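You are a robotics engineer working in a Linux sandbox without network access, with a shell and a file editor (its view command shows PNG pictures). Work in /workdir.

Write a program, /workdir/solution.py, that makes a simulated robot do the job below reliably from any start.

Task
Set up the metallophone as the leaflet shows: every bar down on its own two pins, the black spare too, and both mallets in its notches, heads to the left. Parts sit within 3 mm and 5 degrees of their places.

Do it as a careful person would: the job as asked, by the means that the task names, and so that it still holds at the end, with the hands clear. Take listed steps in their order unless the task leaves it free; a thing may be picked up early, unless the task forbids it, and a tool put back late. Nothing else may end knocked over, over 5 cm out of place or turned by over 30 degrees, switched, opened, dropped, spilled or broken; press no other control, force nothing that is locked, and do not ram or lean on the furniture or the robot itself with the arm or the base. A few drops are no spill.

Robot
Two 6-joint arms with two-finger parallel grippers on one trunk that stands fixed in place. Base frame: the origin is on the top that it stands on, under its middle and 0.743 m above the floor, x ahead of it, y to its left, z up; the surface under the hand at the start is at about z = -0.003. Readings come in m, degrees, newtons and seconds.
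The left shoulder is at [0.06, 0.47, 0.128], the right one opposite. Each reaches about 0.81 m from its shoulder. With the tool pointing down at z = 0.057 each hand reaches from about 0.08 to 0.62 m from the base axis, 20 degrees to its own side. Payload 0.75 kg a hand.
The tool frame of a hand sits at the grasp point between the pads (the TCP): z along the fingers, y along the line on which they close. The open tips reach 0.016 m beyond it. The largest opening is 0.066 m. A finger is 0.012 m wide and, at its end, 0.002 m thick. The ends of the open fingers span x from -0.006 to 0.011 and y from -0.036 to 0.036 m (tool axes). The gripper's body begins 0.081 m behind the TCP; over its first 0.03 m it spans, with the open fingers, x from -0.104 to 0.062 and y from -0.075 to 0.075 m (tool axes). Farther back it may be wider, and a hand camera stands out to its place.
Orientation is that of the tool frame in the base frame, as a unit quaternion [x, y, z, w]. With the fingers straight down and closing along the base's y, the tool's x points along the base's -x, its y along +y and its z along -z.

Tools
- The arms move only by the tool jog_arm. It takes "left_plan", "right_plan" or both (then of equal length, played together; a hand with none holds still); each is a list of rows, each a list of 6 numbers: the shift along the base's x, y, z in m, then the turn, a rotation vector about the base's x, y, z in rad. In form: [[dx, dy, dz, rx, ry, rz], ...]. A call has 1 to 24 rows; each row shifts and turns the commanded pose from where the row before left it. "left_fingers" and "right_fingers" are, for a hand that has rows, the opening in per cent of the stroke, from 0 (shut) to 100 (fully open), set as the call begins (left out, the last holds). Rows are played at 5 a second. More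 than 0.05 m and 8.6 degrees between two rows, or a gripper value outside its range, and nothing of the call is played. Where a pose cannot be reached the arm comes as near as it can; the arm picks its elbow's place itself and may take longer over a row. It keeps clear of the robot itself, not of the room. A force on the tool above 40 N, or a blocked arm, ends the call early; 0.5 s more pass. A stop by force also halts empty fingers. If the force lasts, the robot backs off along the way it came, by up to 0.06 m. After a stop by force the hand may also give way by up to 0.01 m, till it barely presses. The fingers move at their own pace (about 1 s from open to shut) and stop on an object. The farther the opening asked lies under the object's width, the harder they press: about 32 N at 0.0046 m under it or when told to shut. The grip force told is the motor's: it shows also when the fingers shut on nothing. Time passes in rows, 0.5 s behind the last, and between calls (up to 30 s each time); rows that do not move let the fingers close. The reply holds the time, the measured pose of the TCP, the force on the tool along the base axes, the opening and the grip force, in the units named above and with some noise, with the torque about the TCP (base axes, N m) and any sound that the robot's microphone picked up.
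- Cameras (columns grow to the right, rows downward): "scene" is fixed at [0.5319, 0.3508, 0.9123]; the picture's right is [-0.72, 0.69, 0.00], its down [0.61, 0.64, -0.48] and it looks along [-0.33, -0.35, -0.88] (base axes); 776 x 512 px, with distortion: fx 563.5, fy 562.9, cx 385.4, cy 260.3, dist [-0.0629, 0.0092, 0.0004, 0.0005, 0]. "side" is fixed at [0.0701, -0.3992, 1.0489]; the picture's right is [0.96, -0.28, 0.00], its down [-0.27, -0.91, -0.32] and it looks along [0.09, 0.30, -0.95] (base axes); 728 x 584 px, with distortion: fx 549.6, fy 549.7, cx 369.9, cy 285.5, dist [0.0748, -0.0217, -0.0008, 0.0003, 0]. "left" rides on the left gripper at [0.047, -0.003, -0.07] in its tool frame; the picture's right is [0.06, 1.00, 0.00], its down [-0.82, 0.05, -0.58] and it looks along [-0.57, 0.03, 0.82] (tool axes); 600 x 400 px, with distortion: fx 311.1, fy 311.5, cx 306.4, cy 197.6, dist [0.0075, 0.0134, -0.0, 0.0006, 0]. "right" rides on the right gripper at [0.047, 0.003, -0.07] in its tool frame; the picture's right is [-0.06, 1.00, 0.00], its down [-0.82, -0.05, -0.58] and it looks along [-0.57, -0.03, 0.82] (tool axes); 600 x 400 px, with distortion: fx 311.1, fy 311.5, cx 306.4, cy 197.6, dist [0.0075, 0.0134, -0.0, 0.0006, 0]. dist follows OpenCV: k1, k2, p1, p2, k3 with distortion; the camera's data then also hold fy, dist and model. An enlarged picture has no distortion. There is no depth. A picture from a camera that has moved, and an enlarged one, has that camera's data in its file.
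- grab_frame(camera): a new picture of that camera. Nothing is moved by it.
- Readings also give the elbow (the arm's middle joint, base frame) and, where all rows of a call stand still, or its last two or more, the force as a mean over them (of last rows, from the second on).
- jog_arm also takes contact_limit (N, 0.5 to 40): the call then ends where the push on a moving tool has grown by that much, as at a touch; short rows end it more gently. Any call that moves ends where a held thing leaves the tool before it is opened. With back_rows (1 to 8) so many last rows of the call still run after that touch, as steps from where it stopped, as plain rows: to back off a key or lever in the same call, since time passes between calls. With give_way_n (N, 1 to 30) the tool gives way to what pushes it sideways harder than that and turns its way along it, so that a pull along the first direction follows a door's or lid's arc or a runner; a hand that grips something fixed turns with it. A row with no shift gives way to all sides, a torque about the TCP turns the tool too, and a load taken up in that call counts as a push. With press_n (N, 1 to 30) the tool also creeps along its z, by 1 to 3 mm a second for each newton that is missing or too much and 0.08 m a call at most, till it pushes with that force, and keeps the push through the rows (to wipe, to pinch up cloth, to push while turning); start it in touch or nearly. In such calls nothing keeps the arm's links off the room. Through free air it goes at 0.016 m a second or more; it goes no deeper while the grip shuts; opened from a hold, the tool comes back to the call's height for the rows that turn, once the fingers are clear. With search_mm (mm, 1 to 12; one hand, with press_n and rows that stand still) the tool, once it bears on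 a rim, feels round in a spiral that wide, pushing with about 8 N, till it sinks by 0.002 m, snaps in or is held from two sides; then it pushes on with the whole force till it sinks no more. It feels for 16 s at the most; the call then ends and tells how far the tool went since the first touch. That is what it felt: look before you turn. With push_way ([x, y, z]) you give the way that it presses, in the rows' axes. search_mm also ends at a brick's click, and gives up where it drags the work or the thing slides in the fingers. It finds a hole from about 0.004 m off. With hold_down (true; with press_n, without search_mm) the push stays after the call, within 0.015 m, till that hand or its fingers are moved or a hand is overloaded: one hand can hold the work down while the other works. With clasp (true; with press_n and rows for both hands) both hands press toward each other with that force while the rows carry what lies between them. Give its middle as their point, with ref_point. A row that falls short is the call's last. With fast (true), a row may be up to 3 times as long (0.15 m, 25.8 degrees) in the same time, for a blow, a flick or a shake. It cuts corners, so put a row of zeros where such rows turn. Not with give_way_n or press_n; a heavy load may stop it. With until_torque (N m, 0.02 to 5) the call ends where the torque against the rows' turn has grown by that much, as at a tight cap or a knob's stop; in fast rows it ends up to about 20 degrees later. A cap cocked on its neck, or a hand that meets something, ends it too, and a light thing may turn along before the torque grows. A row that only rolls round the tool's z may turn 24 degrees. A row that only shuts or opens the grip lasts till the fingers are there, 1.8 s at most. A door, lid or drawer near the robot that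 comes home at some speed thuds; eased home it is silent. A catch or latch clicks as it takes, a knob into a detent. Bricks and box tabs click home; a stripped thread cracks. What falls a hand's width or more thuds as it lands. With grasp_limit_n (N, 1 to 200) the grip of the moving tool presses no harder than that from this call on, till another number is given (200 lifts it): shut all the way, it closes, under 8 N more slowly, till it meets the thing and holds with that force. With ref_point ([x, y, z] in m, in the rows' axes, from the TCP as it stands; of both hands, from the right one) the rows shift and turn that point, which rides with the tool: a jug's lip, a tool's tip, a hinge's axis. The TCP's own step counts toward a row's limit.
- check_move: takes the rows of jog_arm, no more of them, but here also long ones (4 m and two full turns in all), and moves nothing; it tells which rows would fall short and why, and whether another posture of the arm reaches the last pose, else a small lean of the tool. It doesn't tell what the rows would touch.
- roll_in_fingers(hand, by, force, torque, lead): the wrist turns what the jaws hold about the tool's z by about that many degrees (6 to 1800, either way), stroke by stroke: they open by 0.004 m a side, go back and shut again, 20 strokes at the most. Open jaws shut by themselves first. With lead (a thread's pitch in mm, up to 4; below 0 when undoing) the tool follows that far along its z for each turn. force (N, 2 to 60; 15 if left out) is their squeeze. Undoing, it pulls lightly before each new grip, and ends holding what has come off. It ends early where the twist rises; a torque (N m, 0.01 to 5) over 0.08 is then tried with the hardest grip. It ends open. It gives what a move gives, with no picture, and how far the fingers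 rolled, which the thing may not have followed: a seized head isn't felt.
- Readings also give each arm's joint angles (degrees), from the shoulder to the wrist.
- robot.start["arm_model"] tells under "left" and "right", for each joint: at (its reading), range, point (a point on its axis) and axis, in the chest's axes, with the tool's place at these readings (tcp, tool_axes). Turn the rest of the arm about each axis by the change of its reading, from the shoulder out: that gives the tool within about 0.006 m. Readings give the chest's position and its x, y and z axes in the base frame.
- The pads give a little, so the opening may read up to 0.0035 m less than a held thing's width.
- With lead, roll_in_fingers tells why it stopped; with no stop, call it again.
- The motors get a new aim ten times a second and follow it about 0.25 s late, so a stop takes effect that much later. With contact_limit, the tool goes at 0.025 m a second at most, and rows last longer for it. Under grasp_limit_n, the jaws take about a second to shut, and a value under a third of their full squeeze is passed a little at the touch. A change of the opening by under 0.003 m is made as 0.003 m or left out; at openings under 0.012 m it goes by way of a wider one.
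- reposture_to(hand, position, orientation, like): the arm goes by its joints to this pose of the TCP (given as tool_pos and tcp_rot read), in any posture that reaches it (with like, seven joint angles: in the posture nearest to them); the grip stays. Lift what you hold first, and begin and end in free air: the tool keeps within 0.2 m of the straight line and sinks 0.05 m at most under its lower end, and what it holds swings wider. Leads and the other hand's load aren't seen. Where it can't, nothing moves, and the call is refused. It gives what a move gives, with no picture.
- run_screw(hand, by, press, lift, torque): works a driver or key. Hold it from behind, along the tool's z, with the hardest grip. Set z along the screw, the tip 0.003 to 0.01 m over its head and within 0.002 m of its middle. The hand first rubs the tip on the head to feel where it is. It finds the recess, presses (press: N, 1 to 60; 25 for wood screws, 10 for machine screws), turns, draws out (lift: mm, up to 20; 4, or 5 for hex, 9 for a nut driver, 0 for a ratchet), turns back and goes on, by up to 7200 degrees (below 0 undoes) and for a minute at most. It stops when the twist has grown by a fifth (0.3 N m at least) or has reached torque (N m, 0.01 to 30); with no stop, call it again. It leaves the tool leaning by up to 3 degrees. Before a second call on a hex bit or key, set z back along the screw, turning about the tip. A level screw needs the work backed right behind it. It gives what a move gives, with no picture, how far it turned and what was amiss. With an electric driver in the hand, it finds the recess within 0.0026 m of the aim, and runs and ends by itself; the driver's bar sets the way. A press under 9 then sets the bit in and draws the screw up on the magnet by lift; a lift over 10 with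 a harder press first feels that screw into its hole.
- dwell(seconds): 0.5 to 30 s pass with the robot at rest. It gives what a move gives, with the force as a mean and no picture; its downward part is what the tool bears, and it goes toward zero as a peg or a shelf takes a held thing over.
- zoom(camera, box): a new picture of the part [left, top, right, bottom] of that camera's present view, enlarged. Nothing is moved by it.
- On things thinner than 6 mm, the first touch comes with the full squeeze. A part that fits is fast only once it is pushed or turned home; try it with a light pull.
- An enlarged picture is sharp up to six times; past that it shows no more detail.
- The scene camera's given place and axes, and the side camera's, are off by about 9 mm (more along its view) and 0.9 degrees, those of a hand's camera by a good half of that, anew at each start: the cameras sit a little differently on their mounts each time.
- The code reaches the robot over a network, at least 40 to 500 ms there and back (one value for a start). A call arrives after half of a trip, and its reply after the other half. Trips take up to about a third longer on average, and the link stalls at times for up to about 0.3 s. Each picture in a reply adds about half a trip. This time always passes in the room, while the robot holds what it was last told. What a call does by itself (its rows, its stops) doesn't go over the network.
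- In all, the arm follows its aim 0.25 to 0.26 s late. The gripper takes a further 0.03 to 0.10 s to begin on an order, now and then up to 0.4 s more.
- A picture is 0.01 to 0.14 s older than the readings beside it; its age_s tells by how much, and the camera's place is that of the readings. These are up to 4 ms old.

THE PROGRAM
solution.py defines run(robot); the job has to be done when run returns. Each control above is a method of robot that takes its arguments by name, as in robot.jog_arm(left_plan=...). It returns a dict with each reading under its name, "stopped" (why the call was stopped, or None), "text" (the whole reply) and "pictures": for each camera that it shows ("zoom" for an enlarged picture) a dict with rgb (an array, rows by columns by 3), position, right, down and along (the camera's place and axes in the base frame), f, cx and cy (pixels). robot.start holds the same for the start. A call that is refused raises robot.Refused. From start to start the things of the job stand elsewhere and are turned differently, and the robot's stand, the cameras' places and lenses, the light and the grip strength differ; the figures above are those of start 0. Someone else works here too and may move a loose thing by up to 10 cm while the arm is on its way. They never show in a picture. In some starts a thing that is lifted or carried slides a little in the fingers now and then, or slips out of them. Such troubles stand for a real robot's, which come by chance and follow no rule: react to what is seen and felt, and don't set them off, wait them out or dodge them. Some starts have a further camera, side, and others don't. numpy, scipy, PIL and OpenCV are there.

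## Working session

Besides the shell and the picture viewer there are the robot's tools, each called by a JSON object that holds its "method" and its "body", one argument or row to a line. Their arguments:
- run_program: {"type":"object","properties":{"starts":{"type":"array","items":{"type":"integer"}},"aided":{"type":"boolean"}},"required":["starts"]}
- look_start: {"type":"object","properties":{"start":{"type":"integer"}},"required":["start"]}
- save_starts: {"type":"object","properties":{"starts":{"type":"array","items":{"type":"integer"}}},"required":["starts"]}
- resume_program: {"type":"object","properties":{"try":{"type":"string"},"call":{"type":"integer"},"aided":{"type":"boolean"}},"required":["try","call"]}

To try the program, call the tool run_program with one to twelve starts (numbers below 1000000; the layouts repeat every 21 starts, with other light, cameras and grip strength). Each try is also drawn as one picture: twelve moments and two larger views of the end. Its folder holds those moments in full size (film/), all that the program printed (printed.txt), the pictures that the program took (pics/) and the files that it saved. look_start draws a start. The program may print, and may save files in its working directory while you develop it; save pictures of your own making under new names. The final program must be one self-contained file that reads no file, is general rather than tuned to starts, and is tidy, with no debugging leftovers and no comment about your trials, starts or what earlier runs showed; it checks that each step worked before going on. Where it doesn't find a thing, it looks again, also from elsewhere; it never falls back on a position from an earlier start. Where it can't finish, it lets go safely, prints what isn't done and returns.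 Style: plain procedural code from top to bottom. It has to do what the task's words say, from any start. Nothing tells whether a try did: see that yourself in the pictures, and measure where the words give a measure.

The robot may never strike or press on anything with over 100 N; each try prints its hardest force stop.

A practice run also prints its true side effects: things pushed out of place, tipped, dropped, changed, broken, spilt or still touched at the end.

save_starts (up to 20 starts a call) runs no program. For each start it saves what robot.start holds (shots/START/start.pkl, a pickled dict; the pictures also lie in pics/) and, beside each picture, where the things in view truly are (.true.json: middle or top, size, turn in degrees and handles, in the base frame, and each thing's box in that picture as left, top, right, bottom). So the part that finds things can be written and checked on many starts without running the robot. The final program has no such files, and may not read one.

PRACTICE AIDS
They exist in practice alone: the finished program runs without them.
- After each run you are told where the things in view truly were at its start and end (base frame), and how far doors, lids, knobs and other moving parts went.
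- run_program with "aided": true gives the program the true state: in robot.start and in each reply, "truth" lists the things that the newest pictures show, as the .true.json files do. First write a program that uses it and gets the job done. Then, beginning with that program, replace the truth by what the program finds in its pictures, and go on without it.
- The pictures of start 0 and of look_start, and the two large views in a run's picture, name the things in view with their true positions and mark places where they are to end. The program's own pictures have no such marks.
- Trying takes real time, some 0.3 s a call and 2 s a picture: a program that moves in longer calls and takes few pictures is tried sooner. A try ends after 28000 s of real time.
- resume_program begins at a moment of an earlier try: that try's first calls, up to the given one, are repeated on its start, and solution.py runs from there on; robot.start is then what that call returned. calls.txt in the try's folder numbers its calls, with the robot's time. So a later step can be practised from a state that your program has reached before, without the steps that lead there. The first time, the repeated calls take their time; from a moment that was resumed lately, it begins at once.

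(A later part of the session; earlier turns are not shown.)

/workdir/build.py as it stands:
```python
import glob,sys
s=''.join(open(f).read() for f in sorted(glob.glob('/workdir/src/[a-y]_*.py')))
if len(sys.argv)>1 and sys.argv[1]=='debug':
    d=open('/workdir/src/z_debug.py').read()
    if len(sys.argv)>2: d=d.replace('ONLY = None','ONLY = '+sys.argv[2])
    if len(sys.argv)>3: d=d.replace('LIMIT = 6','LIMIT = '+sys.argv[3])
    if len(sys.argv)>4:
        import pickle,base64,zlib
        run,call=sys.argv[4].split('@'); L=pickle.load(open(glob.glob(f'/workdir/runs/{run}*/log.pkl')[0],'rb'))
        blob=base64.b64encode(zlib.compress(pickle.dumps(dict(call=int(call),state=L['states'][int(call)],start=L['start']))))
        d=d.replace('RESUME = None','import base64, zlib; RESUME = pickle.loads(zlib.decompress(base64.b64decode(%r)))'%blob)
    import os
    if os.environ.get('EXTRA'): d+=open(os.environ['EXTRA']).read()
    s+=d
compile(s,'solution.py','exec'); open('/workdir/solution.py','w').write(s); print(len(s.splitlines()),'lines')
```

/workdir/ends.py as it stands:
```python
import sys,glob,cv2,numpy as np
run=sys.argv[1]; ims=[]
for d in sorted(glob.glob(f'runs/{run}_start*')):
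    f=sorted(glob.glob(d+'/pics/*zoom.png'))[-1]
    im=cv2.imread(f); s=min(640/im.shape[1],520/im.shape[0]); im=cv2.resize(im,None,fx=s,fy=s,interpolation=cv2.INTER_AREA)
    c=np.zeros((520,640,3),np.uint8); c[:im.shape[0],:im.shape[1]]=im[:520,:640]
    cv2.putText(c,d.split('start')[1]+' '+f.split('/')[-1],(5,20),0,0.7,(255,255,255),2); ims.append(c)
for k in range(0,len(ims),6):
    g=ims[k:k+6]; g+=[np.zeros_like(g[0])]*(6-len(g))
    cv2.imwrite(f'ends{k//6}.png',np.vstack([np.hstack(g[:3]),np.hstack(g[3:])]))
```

{"method": "run_program", "body": {
  "starts": [84,85,86,87,88,89,90,91,92,93,94,95]
}}

```text
start 84: the program ran to its end; ended at 1192 s after 537 calls; force stops 0; side effects: none; picture: runs/047_start84/film.png
truly, at the start (base frame, m): metallophone frame middle [0.287, -0.088, 0.026], turned -96.0 degrees; long red bar middle [0.141, 0.233, 0.015], turned 7.0 degrees; long orange bar middle [0.309, -0.453, 0.015], turned 23.0 degrees; long yellow bar middle [0.275, 0.249, 0.015], turned 7.0 degrees; long green bar middle [0.475, -0.383, 0.015], turned 23.0 degrees; long teal bar middle [0.051, 0.222, 0.015], turned 7.0 degrees; long blue bar middle [0.392, -0.418, 0.015], turned 23.0 degrees; long purple bar middle [0.319, 0.255, 0.015], turned 7.0 degrees; short red bar middle [0.433, -0.401, 0.015], turned 23.0 degrees; short orange bar middle [0.185, 0.238, 0.015], turned 7.0 degrees; short yellow bar middle [0.267, -0.47, 0.015], turned 23.0 degrees; short green bar middle [0.516, -0.366, 0.015], turned 23.0 degrees; short teal bar middle [0.096, 0.228, 0.015], turned 7.0 degrees; short blue bar middle [0.35, -0.436, 0.015], turned 23.0 degrees; spare black bar middle [0.23, 0.244, 0.015], turned 7.0 degrees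; ball mallet middle [0.457, -0.088, 0.018], turned -89.0 degrees
truly, at the end (base frame, m): metallophone frame middle [0.287, -0.088, 0.026], turned -96.0 degrees; long red bar middle [0.33, 0.072, 0.043], turned -96.0 degrees; long orange bar middle [0.327, 0.045, 0.043], turned -96.0 degrees; long yellow bar middle [0.325, 0.018, 0.043], turned -96.0 degrees; long green bar middle [0.321, -0.009, 0.043], turned -96.0 degrees; long teal bar middle [0.32, -0.036, 0.043], turned -96.0 degrees; long blue bar middle [0.316, -0.062, 0.043], turned -96.0 degrees; long purple bar middle [0.313, -0.09, 0.043], turned -95.0 degrees; short red bar middle [0.312, -0.116, 0.043], turned -96.0 degrees; short orange bar middle [0.309, -0.143, 0.043], turned -96.0 degrees; short yellow bar middle [0.307, -0.17, 0.043], turned -96.0 degrees; short green bar middle [0.305, -0.198, 0.043], turned -95.0 degrees; short teal bar middle [0.3, -0.224, 0.043], turned -96.0 degrees; short blue bar middle [0.298, -0.252, 0.043], turned -96.0 degrees; spare black bar middle [0.381, -0.21, 0.023], turned 174.0 degrees; ball mallet middle [0.214, -0.082, 0.025], turned -96.0 degrees
Setback: the right arm was stopped: stopped in row 1 (right hand): the held thing left the tool; the commanded pose is now the measured one
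The metallophone is set up.
setbacks 1 calls 537 pics 169 robot time 1188 real 1776

start 85: the program ran to its end; ended at 1373 s after 620 calls; force stops 0; side effects: none; picture: runs/047_start85/film.png
truly, at the start (base frame, m): metallophone frame middle [0.272, -0.002, 0.021], turned 102.0 degrees; long red bar middle [0.311, 0.362, 0.011], turned 11.0 degrees; long orange bar middle [0.239, -0.378, 0.011], turned 15.0 degrees; long yellow bar middle [0.443, 0.389, 0.011], turned 11.0 degrees; long green bar middle [0.412, -0.331, 0.011], turned 15.0 degrees; long teal bar middle [0.222, 0.345, 0.011], turned 11.0 degrees; long blue bar middle [0.326, -0.355, 0.011], turned 15.0 degrees; long purple bar middle [0.487, 0.397, 0.011], turned 11.0 degrees; short red bar middle [0.369, -0.343, 0.011], turned 15.0 degrees; short orange bar middle [0.355, 0.371, 0.011], turned 11.0 degrees; short yellow bar middle [0.195, -0.39, 0.011], turned 15.0 degrees; short green bar middle [0.456, -0.319, 0.011], turned 15.0 degrees; short teal bar middle [0.266, 0.354, 0.011], turned 11.0 degrees; short blue bar middle [0.291, -0.425, 0.006], turned -157.0 degrees; spare black bar middle [0.399, 0.38, 0.011], turned 11.0 degrees; ball mallet middle [0.44, -0.062, 0.013], turned -81.0 degrees
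truly, at the end (base frame, m): metallophone frame middle [0.272, -0.002, 0.021], turned 102.0 degrees; long red bar middle [0.278, -0.166, 0.039], turned 102.0 degrees; long orange bar middle [0.272, -0.141, 0.039], turned 102.0 degrees; long yellow bar middle [0.267, -0.113, 0.039], turned 102.0 degrees; long green bar middle [0.262, -0.087, 0.039], turned 102.0 degrees; long teal bar middle [0.256, -0.061, 0.039], turned 102.0 degrees; long blue bar middle [0.25, -0.035, 0.039], turned 102.0 degrees; long purple bar middle [0.245, -0.008, 0.039], turned 102.0 degrees; short red bar middle [0.239, 0.018, 0.039], turned 102.0 degrees; short orange bar middle [0.234, 0.045, 0.039], turned 102.0 degrees; short yellow bar middle [0.228, 0.071, 0.039], turned 102.0 degrees; short green bar middle [0.223, 0.098, 0.039], turned 102.0 degrees; short teal bar middle [0.217, 0.124, 0.039], turned 102.0 degrees; short blue bar middle [0.212, 0.15, 0.039], turned 102.0 degrees; spare black bar middle [0.148, 0.088, 0.019], turned 11.0 degrees; ball mallet middle [0.342, 0.013, 0.02], turned 102.0 degrees
Setback: the right arm was stopped: stopped in row 1 (right hand): the held thing left the tool; the commanded pose is now the measured one
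Setback: the frame is not where it was
The metallophone is set up.
setbacks 2 calls 620 pics 202 robot time 1368 real 2047

start 86: the program ran to its end; ended at 1162 s after 538 calls; force stops 0; side effects: none; picture: runs/047_start86/film.png
truly, at the start (base frame, m): metallophone frame middle [0.282, 0.036, 0.025], turned -77.0 degrees; long red bar middle [0.392, 0.374, 0.014], turned 5.0 degrees; long orange bar middle [0.182, -0.278, 0.014], turned -22.0 degrees; long yellow bar middle [0.526, 0.386, 0.014], turned 5.0 degrees; long green bar middle [0.349, -0.345, 0.014], turned -22.0 degrees; long teal bar middle [0.302, 0.366, 0.014], turned 5.0 degrees; long blue bar middle [0.266, -0.311, 0.014], turned -22.0 degrees; long purple bar middle [0.571, 0.39, 0.014], turned 5.0 degrees; short red bar middle [0.308, -0.328, 0.014], turned -22.0 degrees; short orange bar middle [0.437, 0.378, 0.014], turned 5.0 degrees; short yellow bar middle [0.14, -0.262, 0.014], turned -22.0 degrees; short green bar middle [0.391, -0.361, 0.014], turned -22.0 degrees; short teal bar middle [0.347, 0.37, 0.014], turned 5.0 degrees; short blue bar middle [0.258, -0.253, 0.011], turned 165.0 degrees; spare black bar middle [0.481, 0.382, 0.014], turned 5.0 degrees; ball mallet middle [0.481, 0.08, 0.017], turned -88.0 degrees
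truly, at the end (base frame, m): metallophone frame middle [0.282, 0.036, 0.025], turned -77.0 degrees; long red bar middle [0.272, 0.201, 0.042], turned -77.0 degrees; long orange bar middle [0.278, 0.174, 0.042], turned -78.0 degrees; long yellow bar middle [0.283, 0.148, 0.042], turned -77.0 degrees; long green bar middle [0.289, 0.122, 0.042], turned -77.0 degrees; long teal bar middle [0.296, 0.095, 0.042], turned -77.0 degrees; long blue bar middle [0.303, 0.069, 0.042], turned -77.0 degrees; long purple bar middle [0.309, 0.043, 0.042], turned -77.0 degrees; short red bar middle [0.315, 0.017, 0.042], turned -77.0 degrees; short orange bar middle [0.32, -0.01, 0.042], turned -77.0 degrees; short yellow bar middle [0.326, -0.036, 0.042], turned -77.0 degrees; short green bar middle [0.334, -0.062, 0.042], turned -77.0 degrees; short teal bar middle [0.338, -0.089, 0.042], turned -77.0 degrees; short blue bar middle [0.345, -0.115, 0.042], turned -77.0 degrees; spare black bar middle [0.409, -0.049, 0.022], turned -167.0 degrees; ball mallet middle [0.182, 0.011, 0.024], turned -77.0 degrees
The metallophone is set up.
setbacks 0 calls 538 pics 173 robot time 1158 real 1771

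start 87: the program ran to its end; ended at 1398 s after 579 calls; force stops 0; side effects: none; picture: runs/047_start87/film.png
truly, at the start (base frame, m): metallophone frame middle [0.244, 0.012, 0.02], turned 91.0 degrees; long red bar middle [0.415, 0.34, 0.01], turned 12.0 degrees; long orange bar middle [0.273, -0.321, 0.01], turned 3.0 degrees; long yellow bar middle [0.547, 0.369, 0.01], turned 12.0 degrees; long green bar middle [0.453, -0.313, 0.01], turned 3.0 degrees; long teal bar middle [0.327, 0.321, 0.01], turned 12.0 degrees; long blue bar middle [0.363, -0.317, 0.01], turned 3.0 degrees; long purple bar middle [0.591, 0.379, 0.01], turned 12.0 degrees; short red bar middle [0.408, -0.315, 0.01], turned 3.0 degrees; short orange bar middle [0.459, 0.35, 0.01], turned 12.0 degrees; short yellow bar middle [0.228, -0.323, 0.01], turned 3.0 degrees; short green bar middle [0.498, -0.311, 0.01], turned 3.0 degrees; short teal bar middle [0.371, 0.33, 0.01], turned 12.0 degrees; short blue bar middle [0.345, -0.406, -0.003], turned 17.0 degrees; spare black bar middle [0.503, 0.359, 0.01], turned 12.0 degrees; ball mallet middle [0.482, 0.081, 0.013], turned -93.0 degrees
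truly, at the end (base frame, m): metallophone frame middle [0.244, 0.012, 0.02], turned 91.0 degrees; long red bar middle [0.22, -0.151, 0.038], turned 91.0 degrees; long orange bar middle [0.218, -0.124, 0.038], turned 91.0 degrees; long yellow bar middle [0.217, -0.097, 0.038], turned 91.0 degrees; long green bar middle [0.217, -0.07, 0.038], turned 91.0 degrees; long teal bar middle [0.218, -0.042, 0.038], turned 90.0 degrees; long blue bar middle [0.217, -0.016, 0.038], turned 91.0 degrees; long purple bar middle [0.216, 0.011, 0.038], turned 91.0 degrees; short red bar middle [0.216, 0.038, 0.038], turned 91.0 degrees; short orange bar middle [0.216, 0.065, 0.038], turned 92.0 degrees; short yellow bar middle [0.215, 0.092, 0.038], turned 91.0 degrees; short green bar middle [0.215, 0.119, 0.038], turned 91.0 degrees; short teal bar middle [0.214, 0.147, 0.038], turned 90.0 degrees; short blue bar middle [0.216, 0.174, 0.038], turned 91.0 degrees; spare black bar middle [0.139, 0.122, 0.018], turned 1.0 degrees; ball mallet middle [0.316, 0.014, 0.02], turned 91.0 degrees
Setback: the right arm was stopped: stopped in row 5 (right hand): the held thing left the tool; the commanded pose is now the measured one
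Setback: the fingers did not get down beside the long red bar
The metallophone is set up.
setbacks 2 calls 579 pics 182 robot time 1393 real 1982

start 88: the program ran to its end; ended at 1364 s after 595 calls; force stops 0; side effects: none; picture: runs/047_start88/film.png
truly, at the start (base frame, m): metallophone frame middle [0.341, -0.079, 0.024], turned 103.0 degrees; long red bar middle [0.259, 0.265, 0.013], turned 4.0 degrees; long orange bar middle [0.321, -0.441, 0.013], turned -4.0 degrees; long yellow bar middle [0.394, 0.274, 0.013], turned 4.0 degrees; long green bar middle [0.501, -0.453, 0.013], turned -4.0 degrees; long teal bar middle [0.169, 0.259, 0.013], turned 4.0 degrees; long blue bar middle [0.411, -0.447, 0.013], turned -4.0 degrees; long purple bar middle [0.439, 0.276, 0.013], turned 4.0 degrees; short red bar middle [0.456, -0.45, 0.013], turned -4.0 degrees; short orange bar middle [0.304, 0.268, 0.013], turned 4.0 degrees; short yellow bar middle [0.276, -0.438, 0.013], turned -4.0 degrees; short green bar middle [0.546, -0.456, 0.013], turned -4.0 degrees; short teal bar middle [0.214, 0.262, 0.013], turned 4.0 degrees; short blue bar middle [0.366, -0.444, 0.013], turned -4.0 degrees; spare black bar middle [0.349, 0.271, 0.013], turned 4.0 degrees; ball mallet middle [0.522, -0.074, 0.016], turned -88.0 degrees
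truly, at the end (base frame, m): metallophone frame middle [0.341, -0.079, 0.024], turned 103.0 degrees; long red bar middle [0.35, -0.244, 0.041], turned 103.0 degrees; long orange bar middle [0.345, -0.216, 0.041], turned 103.0 degrees; long yellow bar middle [0.339, -0.191, 0.041], turned 103.0 degrees; long green bar middle [0.331, -0.164, 0.041], turned 102.0 degrees; long teal bar middle [0.327, -0.138, 0.041], turned 103.0 degrees; long blue bar middle [0.32, -0.112, 0.041], turned 102.0 degrees; long purple bar middle [0.314, -0.086, 0.041], turned 103.0 degrees; short red bar middle [0.308, -0.058, 0.041], turned 104.0 degrees; short orange bar middle [0.302, -0.033, 0.041], turned 102.0 degrees; short yellow bar middle [0.296, -0.007, 0.041], turned 103.0 degrees; short green bar middle [0.29, 0.02, 0.041], turned 103.0 degrees; short teal bar middle [0.284, 0.046, 0.041], turned 103.0 degrees; short blue bar middle [0.278, 0.073, 0.041], turned 103.0 degrees; spare black bar middle [0.213, 0.008, 0.021], turned 13.0 degrees; ball mallet middle [0.443, -0.055, 0.023], turned 103.0 degrees
Setback: the right arm was stopped: stopped in row 5 (right hand): the held thing left the tool; the commanded pose is now the measured one
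Setback: the fingers did not get down beside the long red bar
The metallophone is set up.
setbacks 2 calls 595 pics 179 robot time 1359 real 1974

start 89: the program ran to its end; ended at 1233 s after 557 calls; force stops 0; side effects: none; picture: runs/047_start89/film.png
truly, at the start (base frame, m): metallophone frame middle [0.249, -0.121, 0.023], turned -106.0 degrees; long red bar middle [0.274, 0.247, 0.012], turned -23.0 degrees; long orange bar middle [0.325, -0.436, 0.012], turned -17.0 degrees; long yellow bar middle [0.398, 0.194, 0.012], turned -23.0 degrees; long green bar middle [0.497, -0.489, 0.012], turned -17.0 degrees; long teal bar middle [0.191, 0.282, 0.012], turned -23.0 degrees; long blue bar middle [0.411, -0.462, 0.012], turned -17.0 degrees; long purple bar middle [0.439, 0.177, 0.012], turned -23.0 degrees; short red bar middle [0.454, -0.475, 0.012], turned -17.0 degrees; short orange bar middle [0.315, 0.23, 0.012], turned -23.0 degrees; short yellow bar middle [0.282, -0.422, 0.012], turned -17.0 degrees; short green bar middle [0.54, -0.502, 0.012], turned -17.0 degrees; short teal bar middle [0.232, 0.265, 0.012], turned -23.0 degrees; short blue bar middle [0.368, -0.449, 0.012], turned -17.0 degrees; spare black bar middle [0.357, 0.212, 0.012], turned -23.0 degrees; ball mallet middle [0.45, -0.121, 0.015], turned -91.0 degrees
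truly, at the end (base frame, m): metallophone frame middle [0.249, -0.121, 0.023], turned -106.0 degrees; long red bar middle [0.322, 0.027, 0.04], turned -107.0 degrees; long orange bar middle [0.313, 0.002, 0.04], turned -106.0 degrees; long yellow bar middle [0.306, -0.024, 0.04], turned -106.0 degrees; long green bar middle [0.299, -0.05, 0.04], turned -107.0 degrees; long teal bar middle [0.29, -0.076, 0.04], turned -106.0 degrees; long blue bar middle [0.283, -0.102, 0.04], turned -106.0 degrees; long purple bar middle [0.275, -0.127, 0.04], turned -106.0 degrees; short red bar middle [0.268, -0.154, 0.04], turned -107.0 degrees; short orange bar middle [0.261, -0.18, 0.04], turned -106.0 degrees; short yellow bar middle [0.252, -0.205, 0.04], turned -107.0 degrees; short green bar middle [0.244, -0.231, 0.04], turned -107.0 degrees; short teal bar middle [0.237, -0.258, 0.04], turned -105.0 degrees; short blue bar middle [0.229, -0.284, 0.04], turned -106.0 degrees; spare black bar middle [0.318, -0.259, 0.02], turned 163.0 degrees; ball mallet middle [0.149, -0.092, 0.022], turned -106.0 degrees
The metallophone is set up.
setbacks 0 calls 557 pics 178 robot time 1226 real 1847

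start 90: the program ran to its end; ended at 1364 s after 531 calls; force stops 0; side effects: none; picture: runs/047_start90/film.png
truly, at the start (base frame, m): metallophone frame middle [0.2, -0.058, 0.022], turned -92.0 degrees; long red bar middle [0.152, 0.277, 0.011], turned 0.0 degrees; long orange bar middle [0.21, -0.369, 0.011], turned -19.0 degrees; long yellow bar middle [0.287, 0.277, 0.011], turned 0.0 degrees; long green bar middle [0.38, -0.426, 0.011], turned -19.0 degrees; long teal bar middle [0.062, 0.278, 0.011], turned 0.0 degrees; long blue bar middle [0.295, -0.398, 0.011], turned -19.0 degrees; long purple bar middle [0.332, 0.277, 0.011], turned 0.0 degrees; short red bar middle [0.338, -0.412, 0.011], turned -19.0 degrees; short orange bar middle [0.197, 0.277, 0.011], turned 0.0 degrees; short yellow bar middle [0.167, -0.354, 0.011], turned -19.0 degrees; short green bar middle [0.423, -0.441, 0.011], turned -19.0 degrees; short teal bar middle [0.107, 0.278, 0.011], turned 0.0 degrees; short blue bar middle [0.252, -0.383, 0.011], turned -19.0 degrees; spare black bar middle [0.242, 0.277, 0.011], turned 0.0 degrees; ball mallet middle [0.362, -0.063, 0.014], turned -92.0 degrees
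truly, at the end (base frame, m): metallophone frame middle [0.2, -0.058, 0.022], turned -92.0 degrees; long red bar middle [0.232, 0.103, 0.039], turned -92.0 degrees; long orange bar middle [0.231, 0.077, 0.039], turned -92.0 degrees; long yellow bar middle [0.232, 0.05, 0.039], turned -92.0 degrees; long green bar middle [0.23, 0.023, 0.039], turned -92.0 degrees; long teal bar middle [0.228, -0.004, 0.039], turned -92.0 degrees; long blue bar middle [0.227, -0.031, 0.039], turned -92.0 degrees; long purple bar middle [0.228, -0.058, 0.039], turned -92.0 degrees; short red bar middle [0.227, -0.085, 0.039], turned -92.0 degrees; short orange bar middle [0.226, -0.112, 0.039], turned -92.0 degrees; short yellow bar middle [0.224, -0.139, 0.039], turned -92.0 degrees; short green bar middle [0.225, -0.166, 0.039], turned -92.0 degrees; short teal bar middle [0.223, -0.194, 0.039], turned -92.0 degrees; short blue bar middle [0.223, -0.221, 0.039], turned -92.0 degrees; spare black bar middle [0.3, -0.172, 0.019], turned 178.0 degrees; ball mallet middle [0.097, -0.054, 0.021], turned -92.0 degrees
The metallophone is set up.
setbacks 0 calls 531 pics 164 robot time 1360 real 1915

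start 91: the program ran to its end; ended at 1141 s after 516 calls; force stops 0; side effects: none; picture: runs/047_start91/film.png
truly, at the start (base frame, m): metallophone frame middle [0.255, -0.053, 0.019], turned -71.0 degrees; long red bar middle [0.196, 0.283, 0.009], turned 22.0 degrees; long orange bar middle [0.216, -0.366, 0.009], turned -16.0 degrees; long yellow bar middle [0.321, 0.332, 0.009], turned 22.0 degrees; long green bar middle [0.389, -0.417, 0.009], turned -16.0 degrees; long teal bar middle [0.112, 0.25, 0.009], turned 22.0 degrees; long blue bar middle [0.302, -0.391, 0.009], turned -16.0 degrees; long purple bar middle [0.363, 0.349, 0.009], turned 22.0 degrees; short red bar middle [0.346, -0.404, 0.009], turned -16.0 degrees; short orange bar middle [0.237, 0.299, 0.009], turned 22.0 degrees; short yellow bar middle [0.173, -0.353, 0.009], turned -16.0 degrees; short green bar middle [0.432, -0.429, 0.009], turned -16.0 degrees; short teal bar middle [0.154, 0.266, 0.009], turned 22.0 degrees; short blue bar middle [0.26, -0.401, 0.007], turned 151.0 degrees; spare black bar middle [0.279, 0.316, 0.009], turned 22.0 degrees; ball mallet middle [0.46, 0.014, 0.011], turned -90.0 degrees
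truly, at the end (base frame, m): metallophone frame middle [0.255, -0.053, 0.019], turned -71.0 degrees; long red bar middle [0.229, 0.11, 0.037], turned -71.0 degrees; long orange bar middle [0.236, 0.084, 0.037], turned -71.0 degrees; long yellow bar middle [0.246, 0.059, 0.037], turned -71.0 degrees; long green bar middle [0.253, 0.033, 0.037], turned -71.0 degrees; long teal bar middle [0.262, 0.008, 0.037], turned -71.0 degrees; long blue bar middle [0.271, -0.018, 0.037], turned -71.0 degrees; long purple bar middle [0.279, -0.044, 0.037], turned -71.0 degrees; short red bar middle [0.288, -0.069, 0.037], turned -71.0 degrees; short orange bar middle [0.297, -0.094, 0.037], turned -71.0 degrees; short yellow bar middle [0.305, -0.12, 0.037], turned -71.0 degrees; short green bar middle [0.313, -0.146, 0.037], turned -71.0 degrees; short teal bar middle [0.323, -0.171, 0.037], turned -72.0 degrees; short blue bar middle [0.332, -0.198, 0.037], turned -71.0 degrees; spare black bar middle [0.388, -0.127, 0.017], turned -161.0 degrees; ball mallet middle [0.186, -0.077, 0.018], turned -71.0 degrees
The metallophone is set up.
setbacks 0 calls 516 pics 158 robot time 1137 real 1681

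start 92: the program ran to its end; ended at 1270 s after 571 calls; force stops 0; side effects: none; picture: runs/047_start92/film.png
truly, at the start (base frame, m): metallophone frame middle [0.305, 0.052, 0.028], turned -94.0 degrees; long red bar middle [0.409, 0.377, 0.018], turned -2.0 degrees; long orange bar middle [0.216, -0.339, 0.018], turned 1.0 degrees; long yellow bar middle [0.544, 0.372, 0.018], turned -2.0 degrees; long green bar middle [0.396, -0.336, 0.018], turned 1.0 degrees; long teal bar middle [0.319, 0.381, 0.018], turned -2.0 degrees; long blue bar middle [0.306, -0.337, 0.018], turned 1.0 degrees; long purple bar middle [0.589, 0.37, 0.018], turned -2.0 degrees; short red bar middle [0.351, -0.336, 0.018], turned 1.0 degrees; short orange bar middle [0.454, 0.375, 0.018], turned -2.0 degrees; short yellow bar middle [0.171, -0.339, 0.018], turned 1.0 degrees; short green bar middle [0.441, -0.335, 0.018], turned 1.0 degrees; short teal bar middle [0.364, 0.379, 0.018], turned -2.0 degrees; short blue bar middle [0.273, -0.266, 0.011], turned 162.0 degrees; spare black bar middle [0.499, 0.374, 0.018], turned -2.0 degrees; ball mallet middle [0.46, -0.005, 0.02], turned -91.0 degrees
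truly, at the end (base frame, m): metallophone frame middle [0.305, 0.052, 0.028], turned -94.0 degrees; long red bar middle [0.343, 0.213, 0.046], turned -94.0 degrees; long orange bar middle [0.342, 0.186, 0.046], turned -94.0 degrees; long yellow bar middle [0.339, 0.159, 0.046], turned -94.0 degrees; long green bar middle [0.338, 0.132, 0.046], turned -94.0 degrees; long teal bar middle [0.335, 0.105, 0.046], turned -94.0 degrees; long blue bar middle [0.335, 0.078, 0.046], turned -94.0 degrees; long purple bar middle [0.332, 0.05, 0.046], turned -94.0 degrees; short red bar middle [0.329, 0.024, 0.046], turned -93.0 degrees; short orange bar middle [0.329, -0.003, 0.046], turned -94.0 degrees; short yellow bar middle [0.327, -0.03, 0.046], turned -94.0 degrees; short green bar middle [0.324, -0.057, 0.046], turned -94.0 degrees; short teal bar middle [0.322, -0.083, 0.046], turned -94.0 degrees; short blue bar middle [0.321, -0.111, 0.046], turned -94.0 degrees; spare black bar middle [0.4, -0.068, 0.026], turned 176.0 degrees; ball mallet middle [0.232, 0.054, 0.027], turned -94.0 degrees
The metallophone is set up.
setbacks 0 calls 571 pics 184 robot time 1266 real 1887

start 93: the program ran to its end; ended at 1104 s after 503 calls; force stops 0; side effects: none; picture: runs/047_start93/film.png
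truly, at the start (base frame, m): metallophone frame middle [0.26, 0.041, 0.024], turned 0.0 degrees; long red bar middle [0.325, 0.344, 0.014], turned 17.0 degrees; long orange bar middle [0.198, -0.215, 0.014], turned -22.0 degrees; long yellow bar middle [0.454, 0.383, 0.014], turned 17.0 degrees; long green bar middle [0.365, -0.283, 0.014], turned -22.0 degrees; long teal bar middle [0.239, 0.317, 0.014], turned 17.0 degrees; long blue bar middle [0.282, -0.249, 0.014], turned -22.0 degrees; long purple bar middle [0.497, 0.397, 0.014], turned 17.0 degrees; short red bar middle [0.324, -0.266, 0.014], turned -22.0 degrees; short orange bar middle [0.368, 0.357, 0.014], turned 17.0 degrees; short yellow bar middle [0.157, -0.199, 0.014], turned -22.0 degrees; short green bar middle [0.407, -0.3, 0.014], turned -22.0 degrees; short teal bar middle [0.282, 0.33, 0.014], turned 17.0 degrees; short blue bar middle [0.228, -0.311, 0.006], turned -15.0 degrees; spare black bar middle [0.411, 0.37, 0.014], turned 17.0 degrees; ball mallet middle [0.494, 0.008, 0.016], turned -97.0 degrees
truly, at the end (base frame, m): metallophone frame middle [0.259, 0.041, 0.024], turned 0.0 degrees; long red bar middle [0.097, 0.069, 0.042], turned 0.0 degrees; long orange bar middle [0.124, 0.069, 0.042], turned 0.0 degrees; long yellow bar middle [0.151, 0.068, 0.042], turned 0.0 degrees; long green bar middle [0.178, 0.069, 0.042], turned 0.0 degrees; long teal bar middle [0.205, 0.068, 0.042], turned 0.0 degrees; long blue bar middle [0.232, 0.069, 0.042], turned 0.0 degrees; long purple bar middle [0.259, 0.069, 0.042], turned 0.0 degrees; short red bar middle [0.286, 0.069, 0.042], turned 0.0 degrees; short orange bar middle [0.313, 0.068, 0.042], turned 0.0 degrees; short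 yellow bar middle [0.34, 0.068, 0.042], turned 0.0 degrees; short green bar middle [0.367, 0.069, 0.042], turned 0.0 degrees; short teal bar middle [0.394, 0.067, 0.042], turned -1.0 degrees; short blue bar middle [0.421, 0.068, 0.042], turned 0.0 degrees; spare black bar middle [0.372, 0.145, 0.022], turned -90.0 degrees; ball mallet middle [0.259, -0.063, 0.023], turned 0.0 degrees
The metallophone is set up.
setbacks 0 calls 503 pics 166 robot time 1097 real 1673

start 94: the program ran to its end; ended at 1134 s after 516 calls; force stops 0; side effects: none; picture: runs/047_start94/film.png
truly, at the start (base frame, m): metallophone frame middle [0.305, 0.033, 0.025], turned -82.0 degrees; long red bar middle [0.281, 0.359, 0.015], turned 14.0 degrees; long orange bar middle [0.388, -0.321, 0.015], turned 20.0 degrees; long yellow bar middle [0.412, 0.392, 0.015], turned 14.0 degrees; long green bar middle [0.557, -0.259, 0.015], turned 20.0 degrees; long teal bar middle [0.193, 0.338, 0.015], turned 14.0 degrees; long blue bar middle [0.472, -0.29, 0.015], turned 20.0 degrees; long purple bar middle [0.455, 0.403, 0.015], turned 14.0 degrees; short red bar middle [0.514, -0.274, 0.015], turned 20.0 degrees; short orange bar middle [0.324, 0.37, 0.015], turned 14.0 degrees; short yellow bar middle [0.345, -0.336, 0.015], turned 20.0 degrees; short green bar middle [0.599, -0.243, 0.015], turned 20.0 degrees; short teal bar middle [0.237, 0.349, 0.015], turned 14.0 degrees; short blue bar middle [0.43, -0.305, 0.015], turned 20.0 degrees; spare black bar middle [0.368, 0.381, 0.015], turned 14.0 degrees; ball mallet middle [0.463, 0.066, 0.017], turned -79.0 degrees
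truly, at the end (base frame, m): metallophone frame middle [0.305, 0.033, 0.025], turned -82.0 degrees; long red bar middle [0.309, 0.198, 0.043], turned -82.0 degrees; long orange bar middle [0.315, 0.171, 0.043], turned -82.0 degrees; long yellow bar middle [0.318, 0.145, 0.043], turned -82.0 degrees; long green bar middle [0.321, 0.118, 0.043], turned -82.0 degrees; long teal bar middle [0.324, 0.091, 0.043], turned -82.0 degrees; long blue bar middle [0.327, 0.064, 0.043], turned -82.0 degrees; long purple bar middle [0.331, 0.037, 0.043], turned -83.0 degrees; short red bar middle [0.335, 0.011, 0.043], turned -82.0 degrees; short orange bar middle [0.339, -0.016, 0.043], turned -82.0 degrees; short yellow bar middle [0.342, -0.043, 0.043], turned -82.0 degrees; short green bar middle [0.346, -0.07, 0.043], turned -82.0 degrees; short teal bar middle [0.349, -0.096, 0.043], turned -82.0 degrees; short blue bar middle [0.355, -0.123, 0.043], turned -82.0 degrees; spare black bar middle [0.423, -0.064, 0.023], turned -172.0 degrees; ball mallet middle [0.202, 0.018, 0.024], turned -82.0 degrees
The metallophone is set up.
setbacks 0 calls 516 pics 159 robot time 1130 real 1792

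start 95: the program ran to its end; ended at 1262 s after 586 calls; force stops 0; side effects: none; picture: runs/047_start95/film.png
truly, at the start (base frame, m): metallophone frame middle [0.312, -0.024, 0.02], turned -102.0 degrees; long red bar middle [0.312, 0.34, 0.009], turned -15.0 degrees; long orange bar middle [0.41, -0.392, 0.009], turned 18.0 degrees; long yellow bar middle [0.443, 0.305, 0.009], turned -15.0 degrees; long green bar middle [0.582, -0.337, 0.009], turned 18.0 degrees; long teal bar middle [0.225, 0.363, 0.009], turned -15.0 degrees; long blue bar middle [0.496, -0.365, 0.009], turned 18.0 degrees; long purple bar middle [0.486, 0.294, 0.009], turned -15.0 degrees; short red bar middle [0.539, -0.351, 0.009], turned 18.0 degrees; short orange bar middle [0.356, 0.328, 0.009], turned -15.0 degrees; short yellow bar middle [0.368, -0.406, 0.009], turned 18.0 degrees; short green bar middle [0.624, -0.323, 0.009], turned 18.0 degrees; short teal bar middle [0.269, 0.352, 0.009], turned -15.0 degrees; short blue bar middle [0.453, -0.378, 0.009], turned 18.0 degrees; spare black bar middle [0.399, 0.317, 0.009], turned -15.0 degrees; ball mallet middle [0.512, -0.024, 0.012], turned -95.0 degrees
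truly, at the end (base frame, m): metallophone frame middle [0.312, -0.024, 0.02], turned -102.0 degrees; long red bar middle [0.37, 0.128, 0.037], turned -102.0 degrees; long orange bar middle [0.365, 0.103, 0.037], turned -102.0 degrees; long yellow bar middle [0.361, 0.076, 0.037], turned -102.0 degrees; long green bar middle [0.355, 0.05, 0.037], turned -102.0 degrees; long teal bar middle [0.35, 0.024, 0.037], turned -102.0 degrees; long blue bar middle [0.343, -0.002, 0.037], turned -102.0 degrees; long purple bar middle [0.338, -0.029, 0.037], turned -102.0 degrees; short red bar middle [0.332, -0.055, 0.037], turned -102.0 degrees; short orange bar middle [0.326, -0.082, 0.037], turned -102.0 degrees; short yellow bar middle [0.322, -0.109, 0.037], turned -102.0 degrees; short green bar middle [0.316, -0.136, 0.037], turned -101.0 degrees; short teal bar middle [0.311, -0.161, 0.037], turned -102.0 degrees; short blue bar middle [0.305, -0.188, 0.037], turned -102.0 degrees; spare black bar middle [0.389, -0.156, 0.017], turned 168.0 degrees; ball mallet middle [0.24, -0.01, 0.019], turned -102.0 degrees
The metallophone is set up.
setbacks 0 calls 586 pics 183 robot time 1258 real 1964
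```

```bash
cd /workdir && cp solution.py old/debug_047.py; python3 build.py && wc -l solution.py && awk 'length>128' solution.py | head; grep -n -i -E "debug|trial|truth|pickle|open\(|imwrite|start [0-9]" solution.py | head -20; python3 ends.py 047
```

```text
2120 lines
2120 solution.py
429:    trials = random.multivariate_normal(np.zeros(6), prior * 1.5, min(900000 // len(local), 9000))
430:    trials[0] = 0
434:        R = T[:3, :3] @ turn(trials[:, 3:])
435:        points = (local @ R.reshape(-1, 3).T).reshape(len(local), -1, 3) + moved(T @ pivot, trials[:, :3])
439:        score = edges.weight @ match / edges.weight.sum() - 0.002 * np.sum(trials @ stiff * trials, 1)
440:        best = trials[np.argsort(-score)[:30]]
445:        trials = np.r_[best, np.repeat(best, 30, 0) + random.multivariate_normal(np.zeros(6), near, 900)]
```

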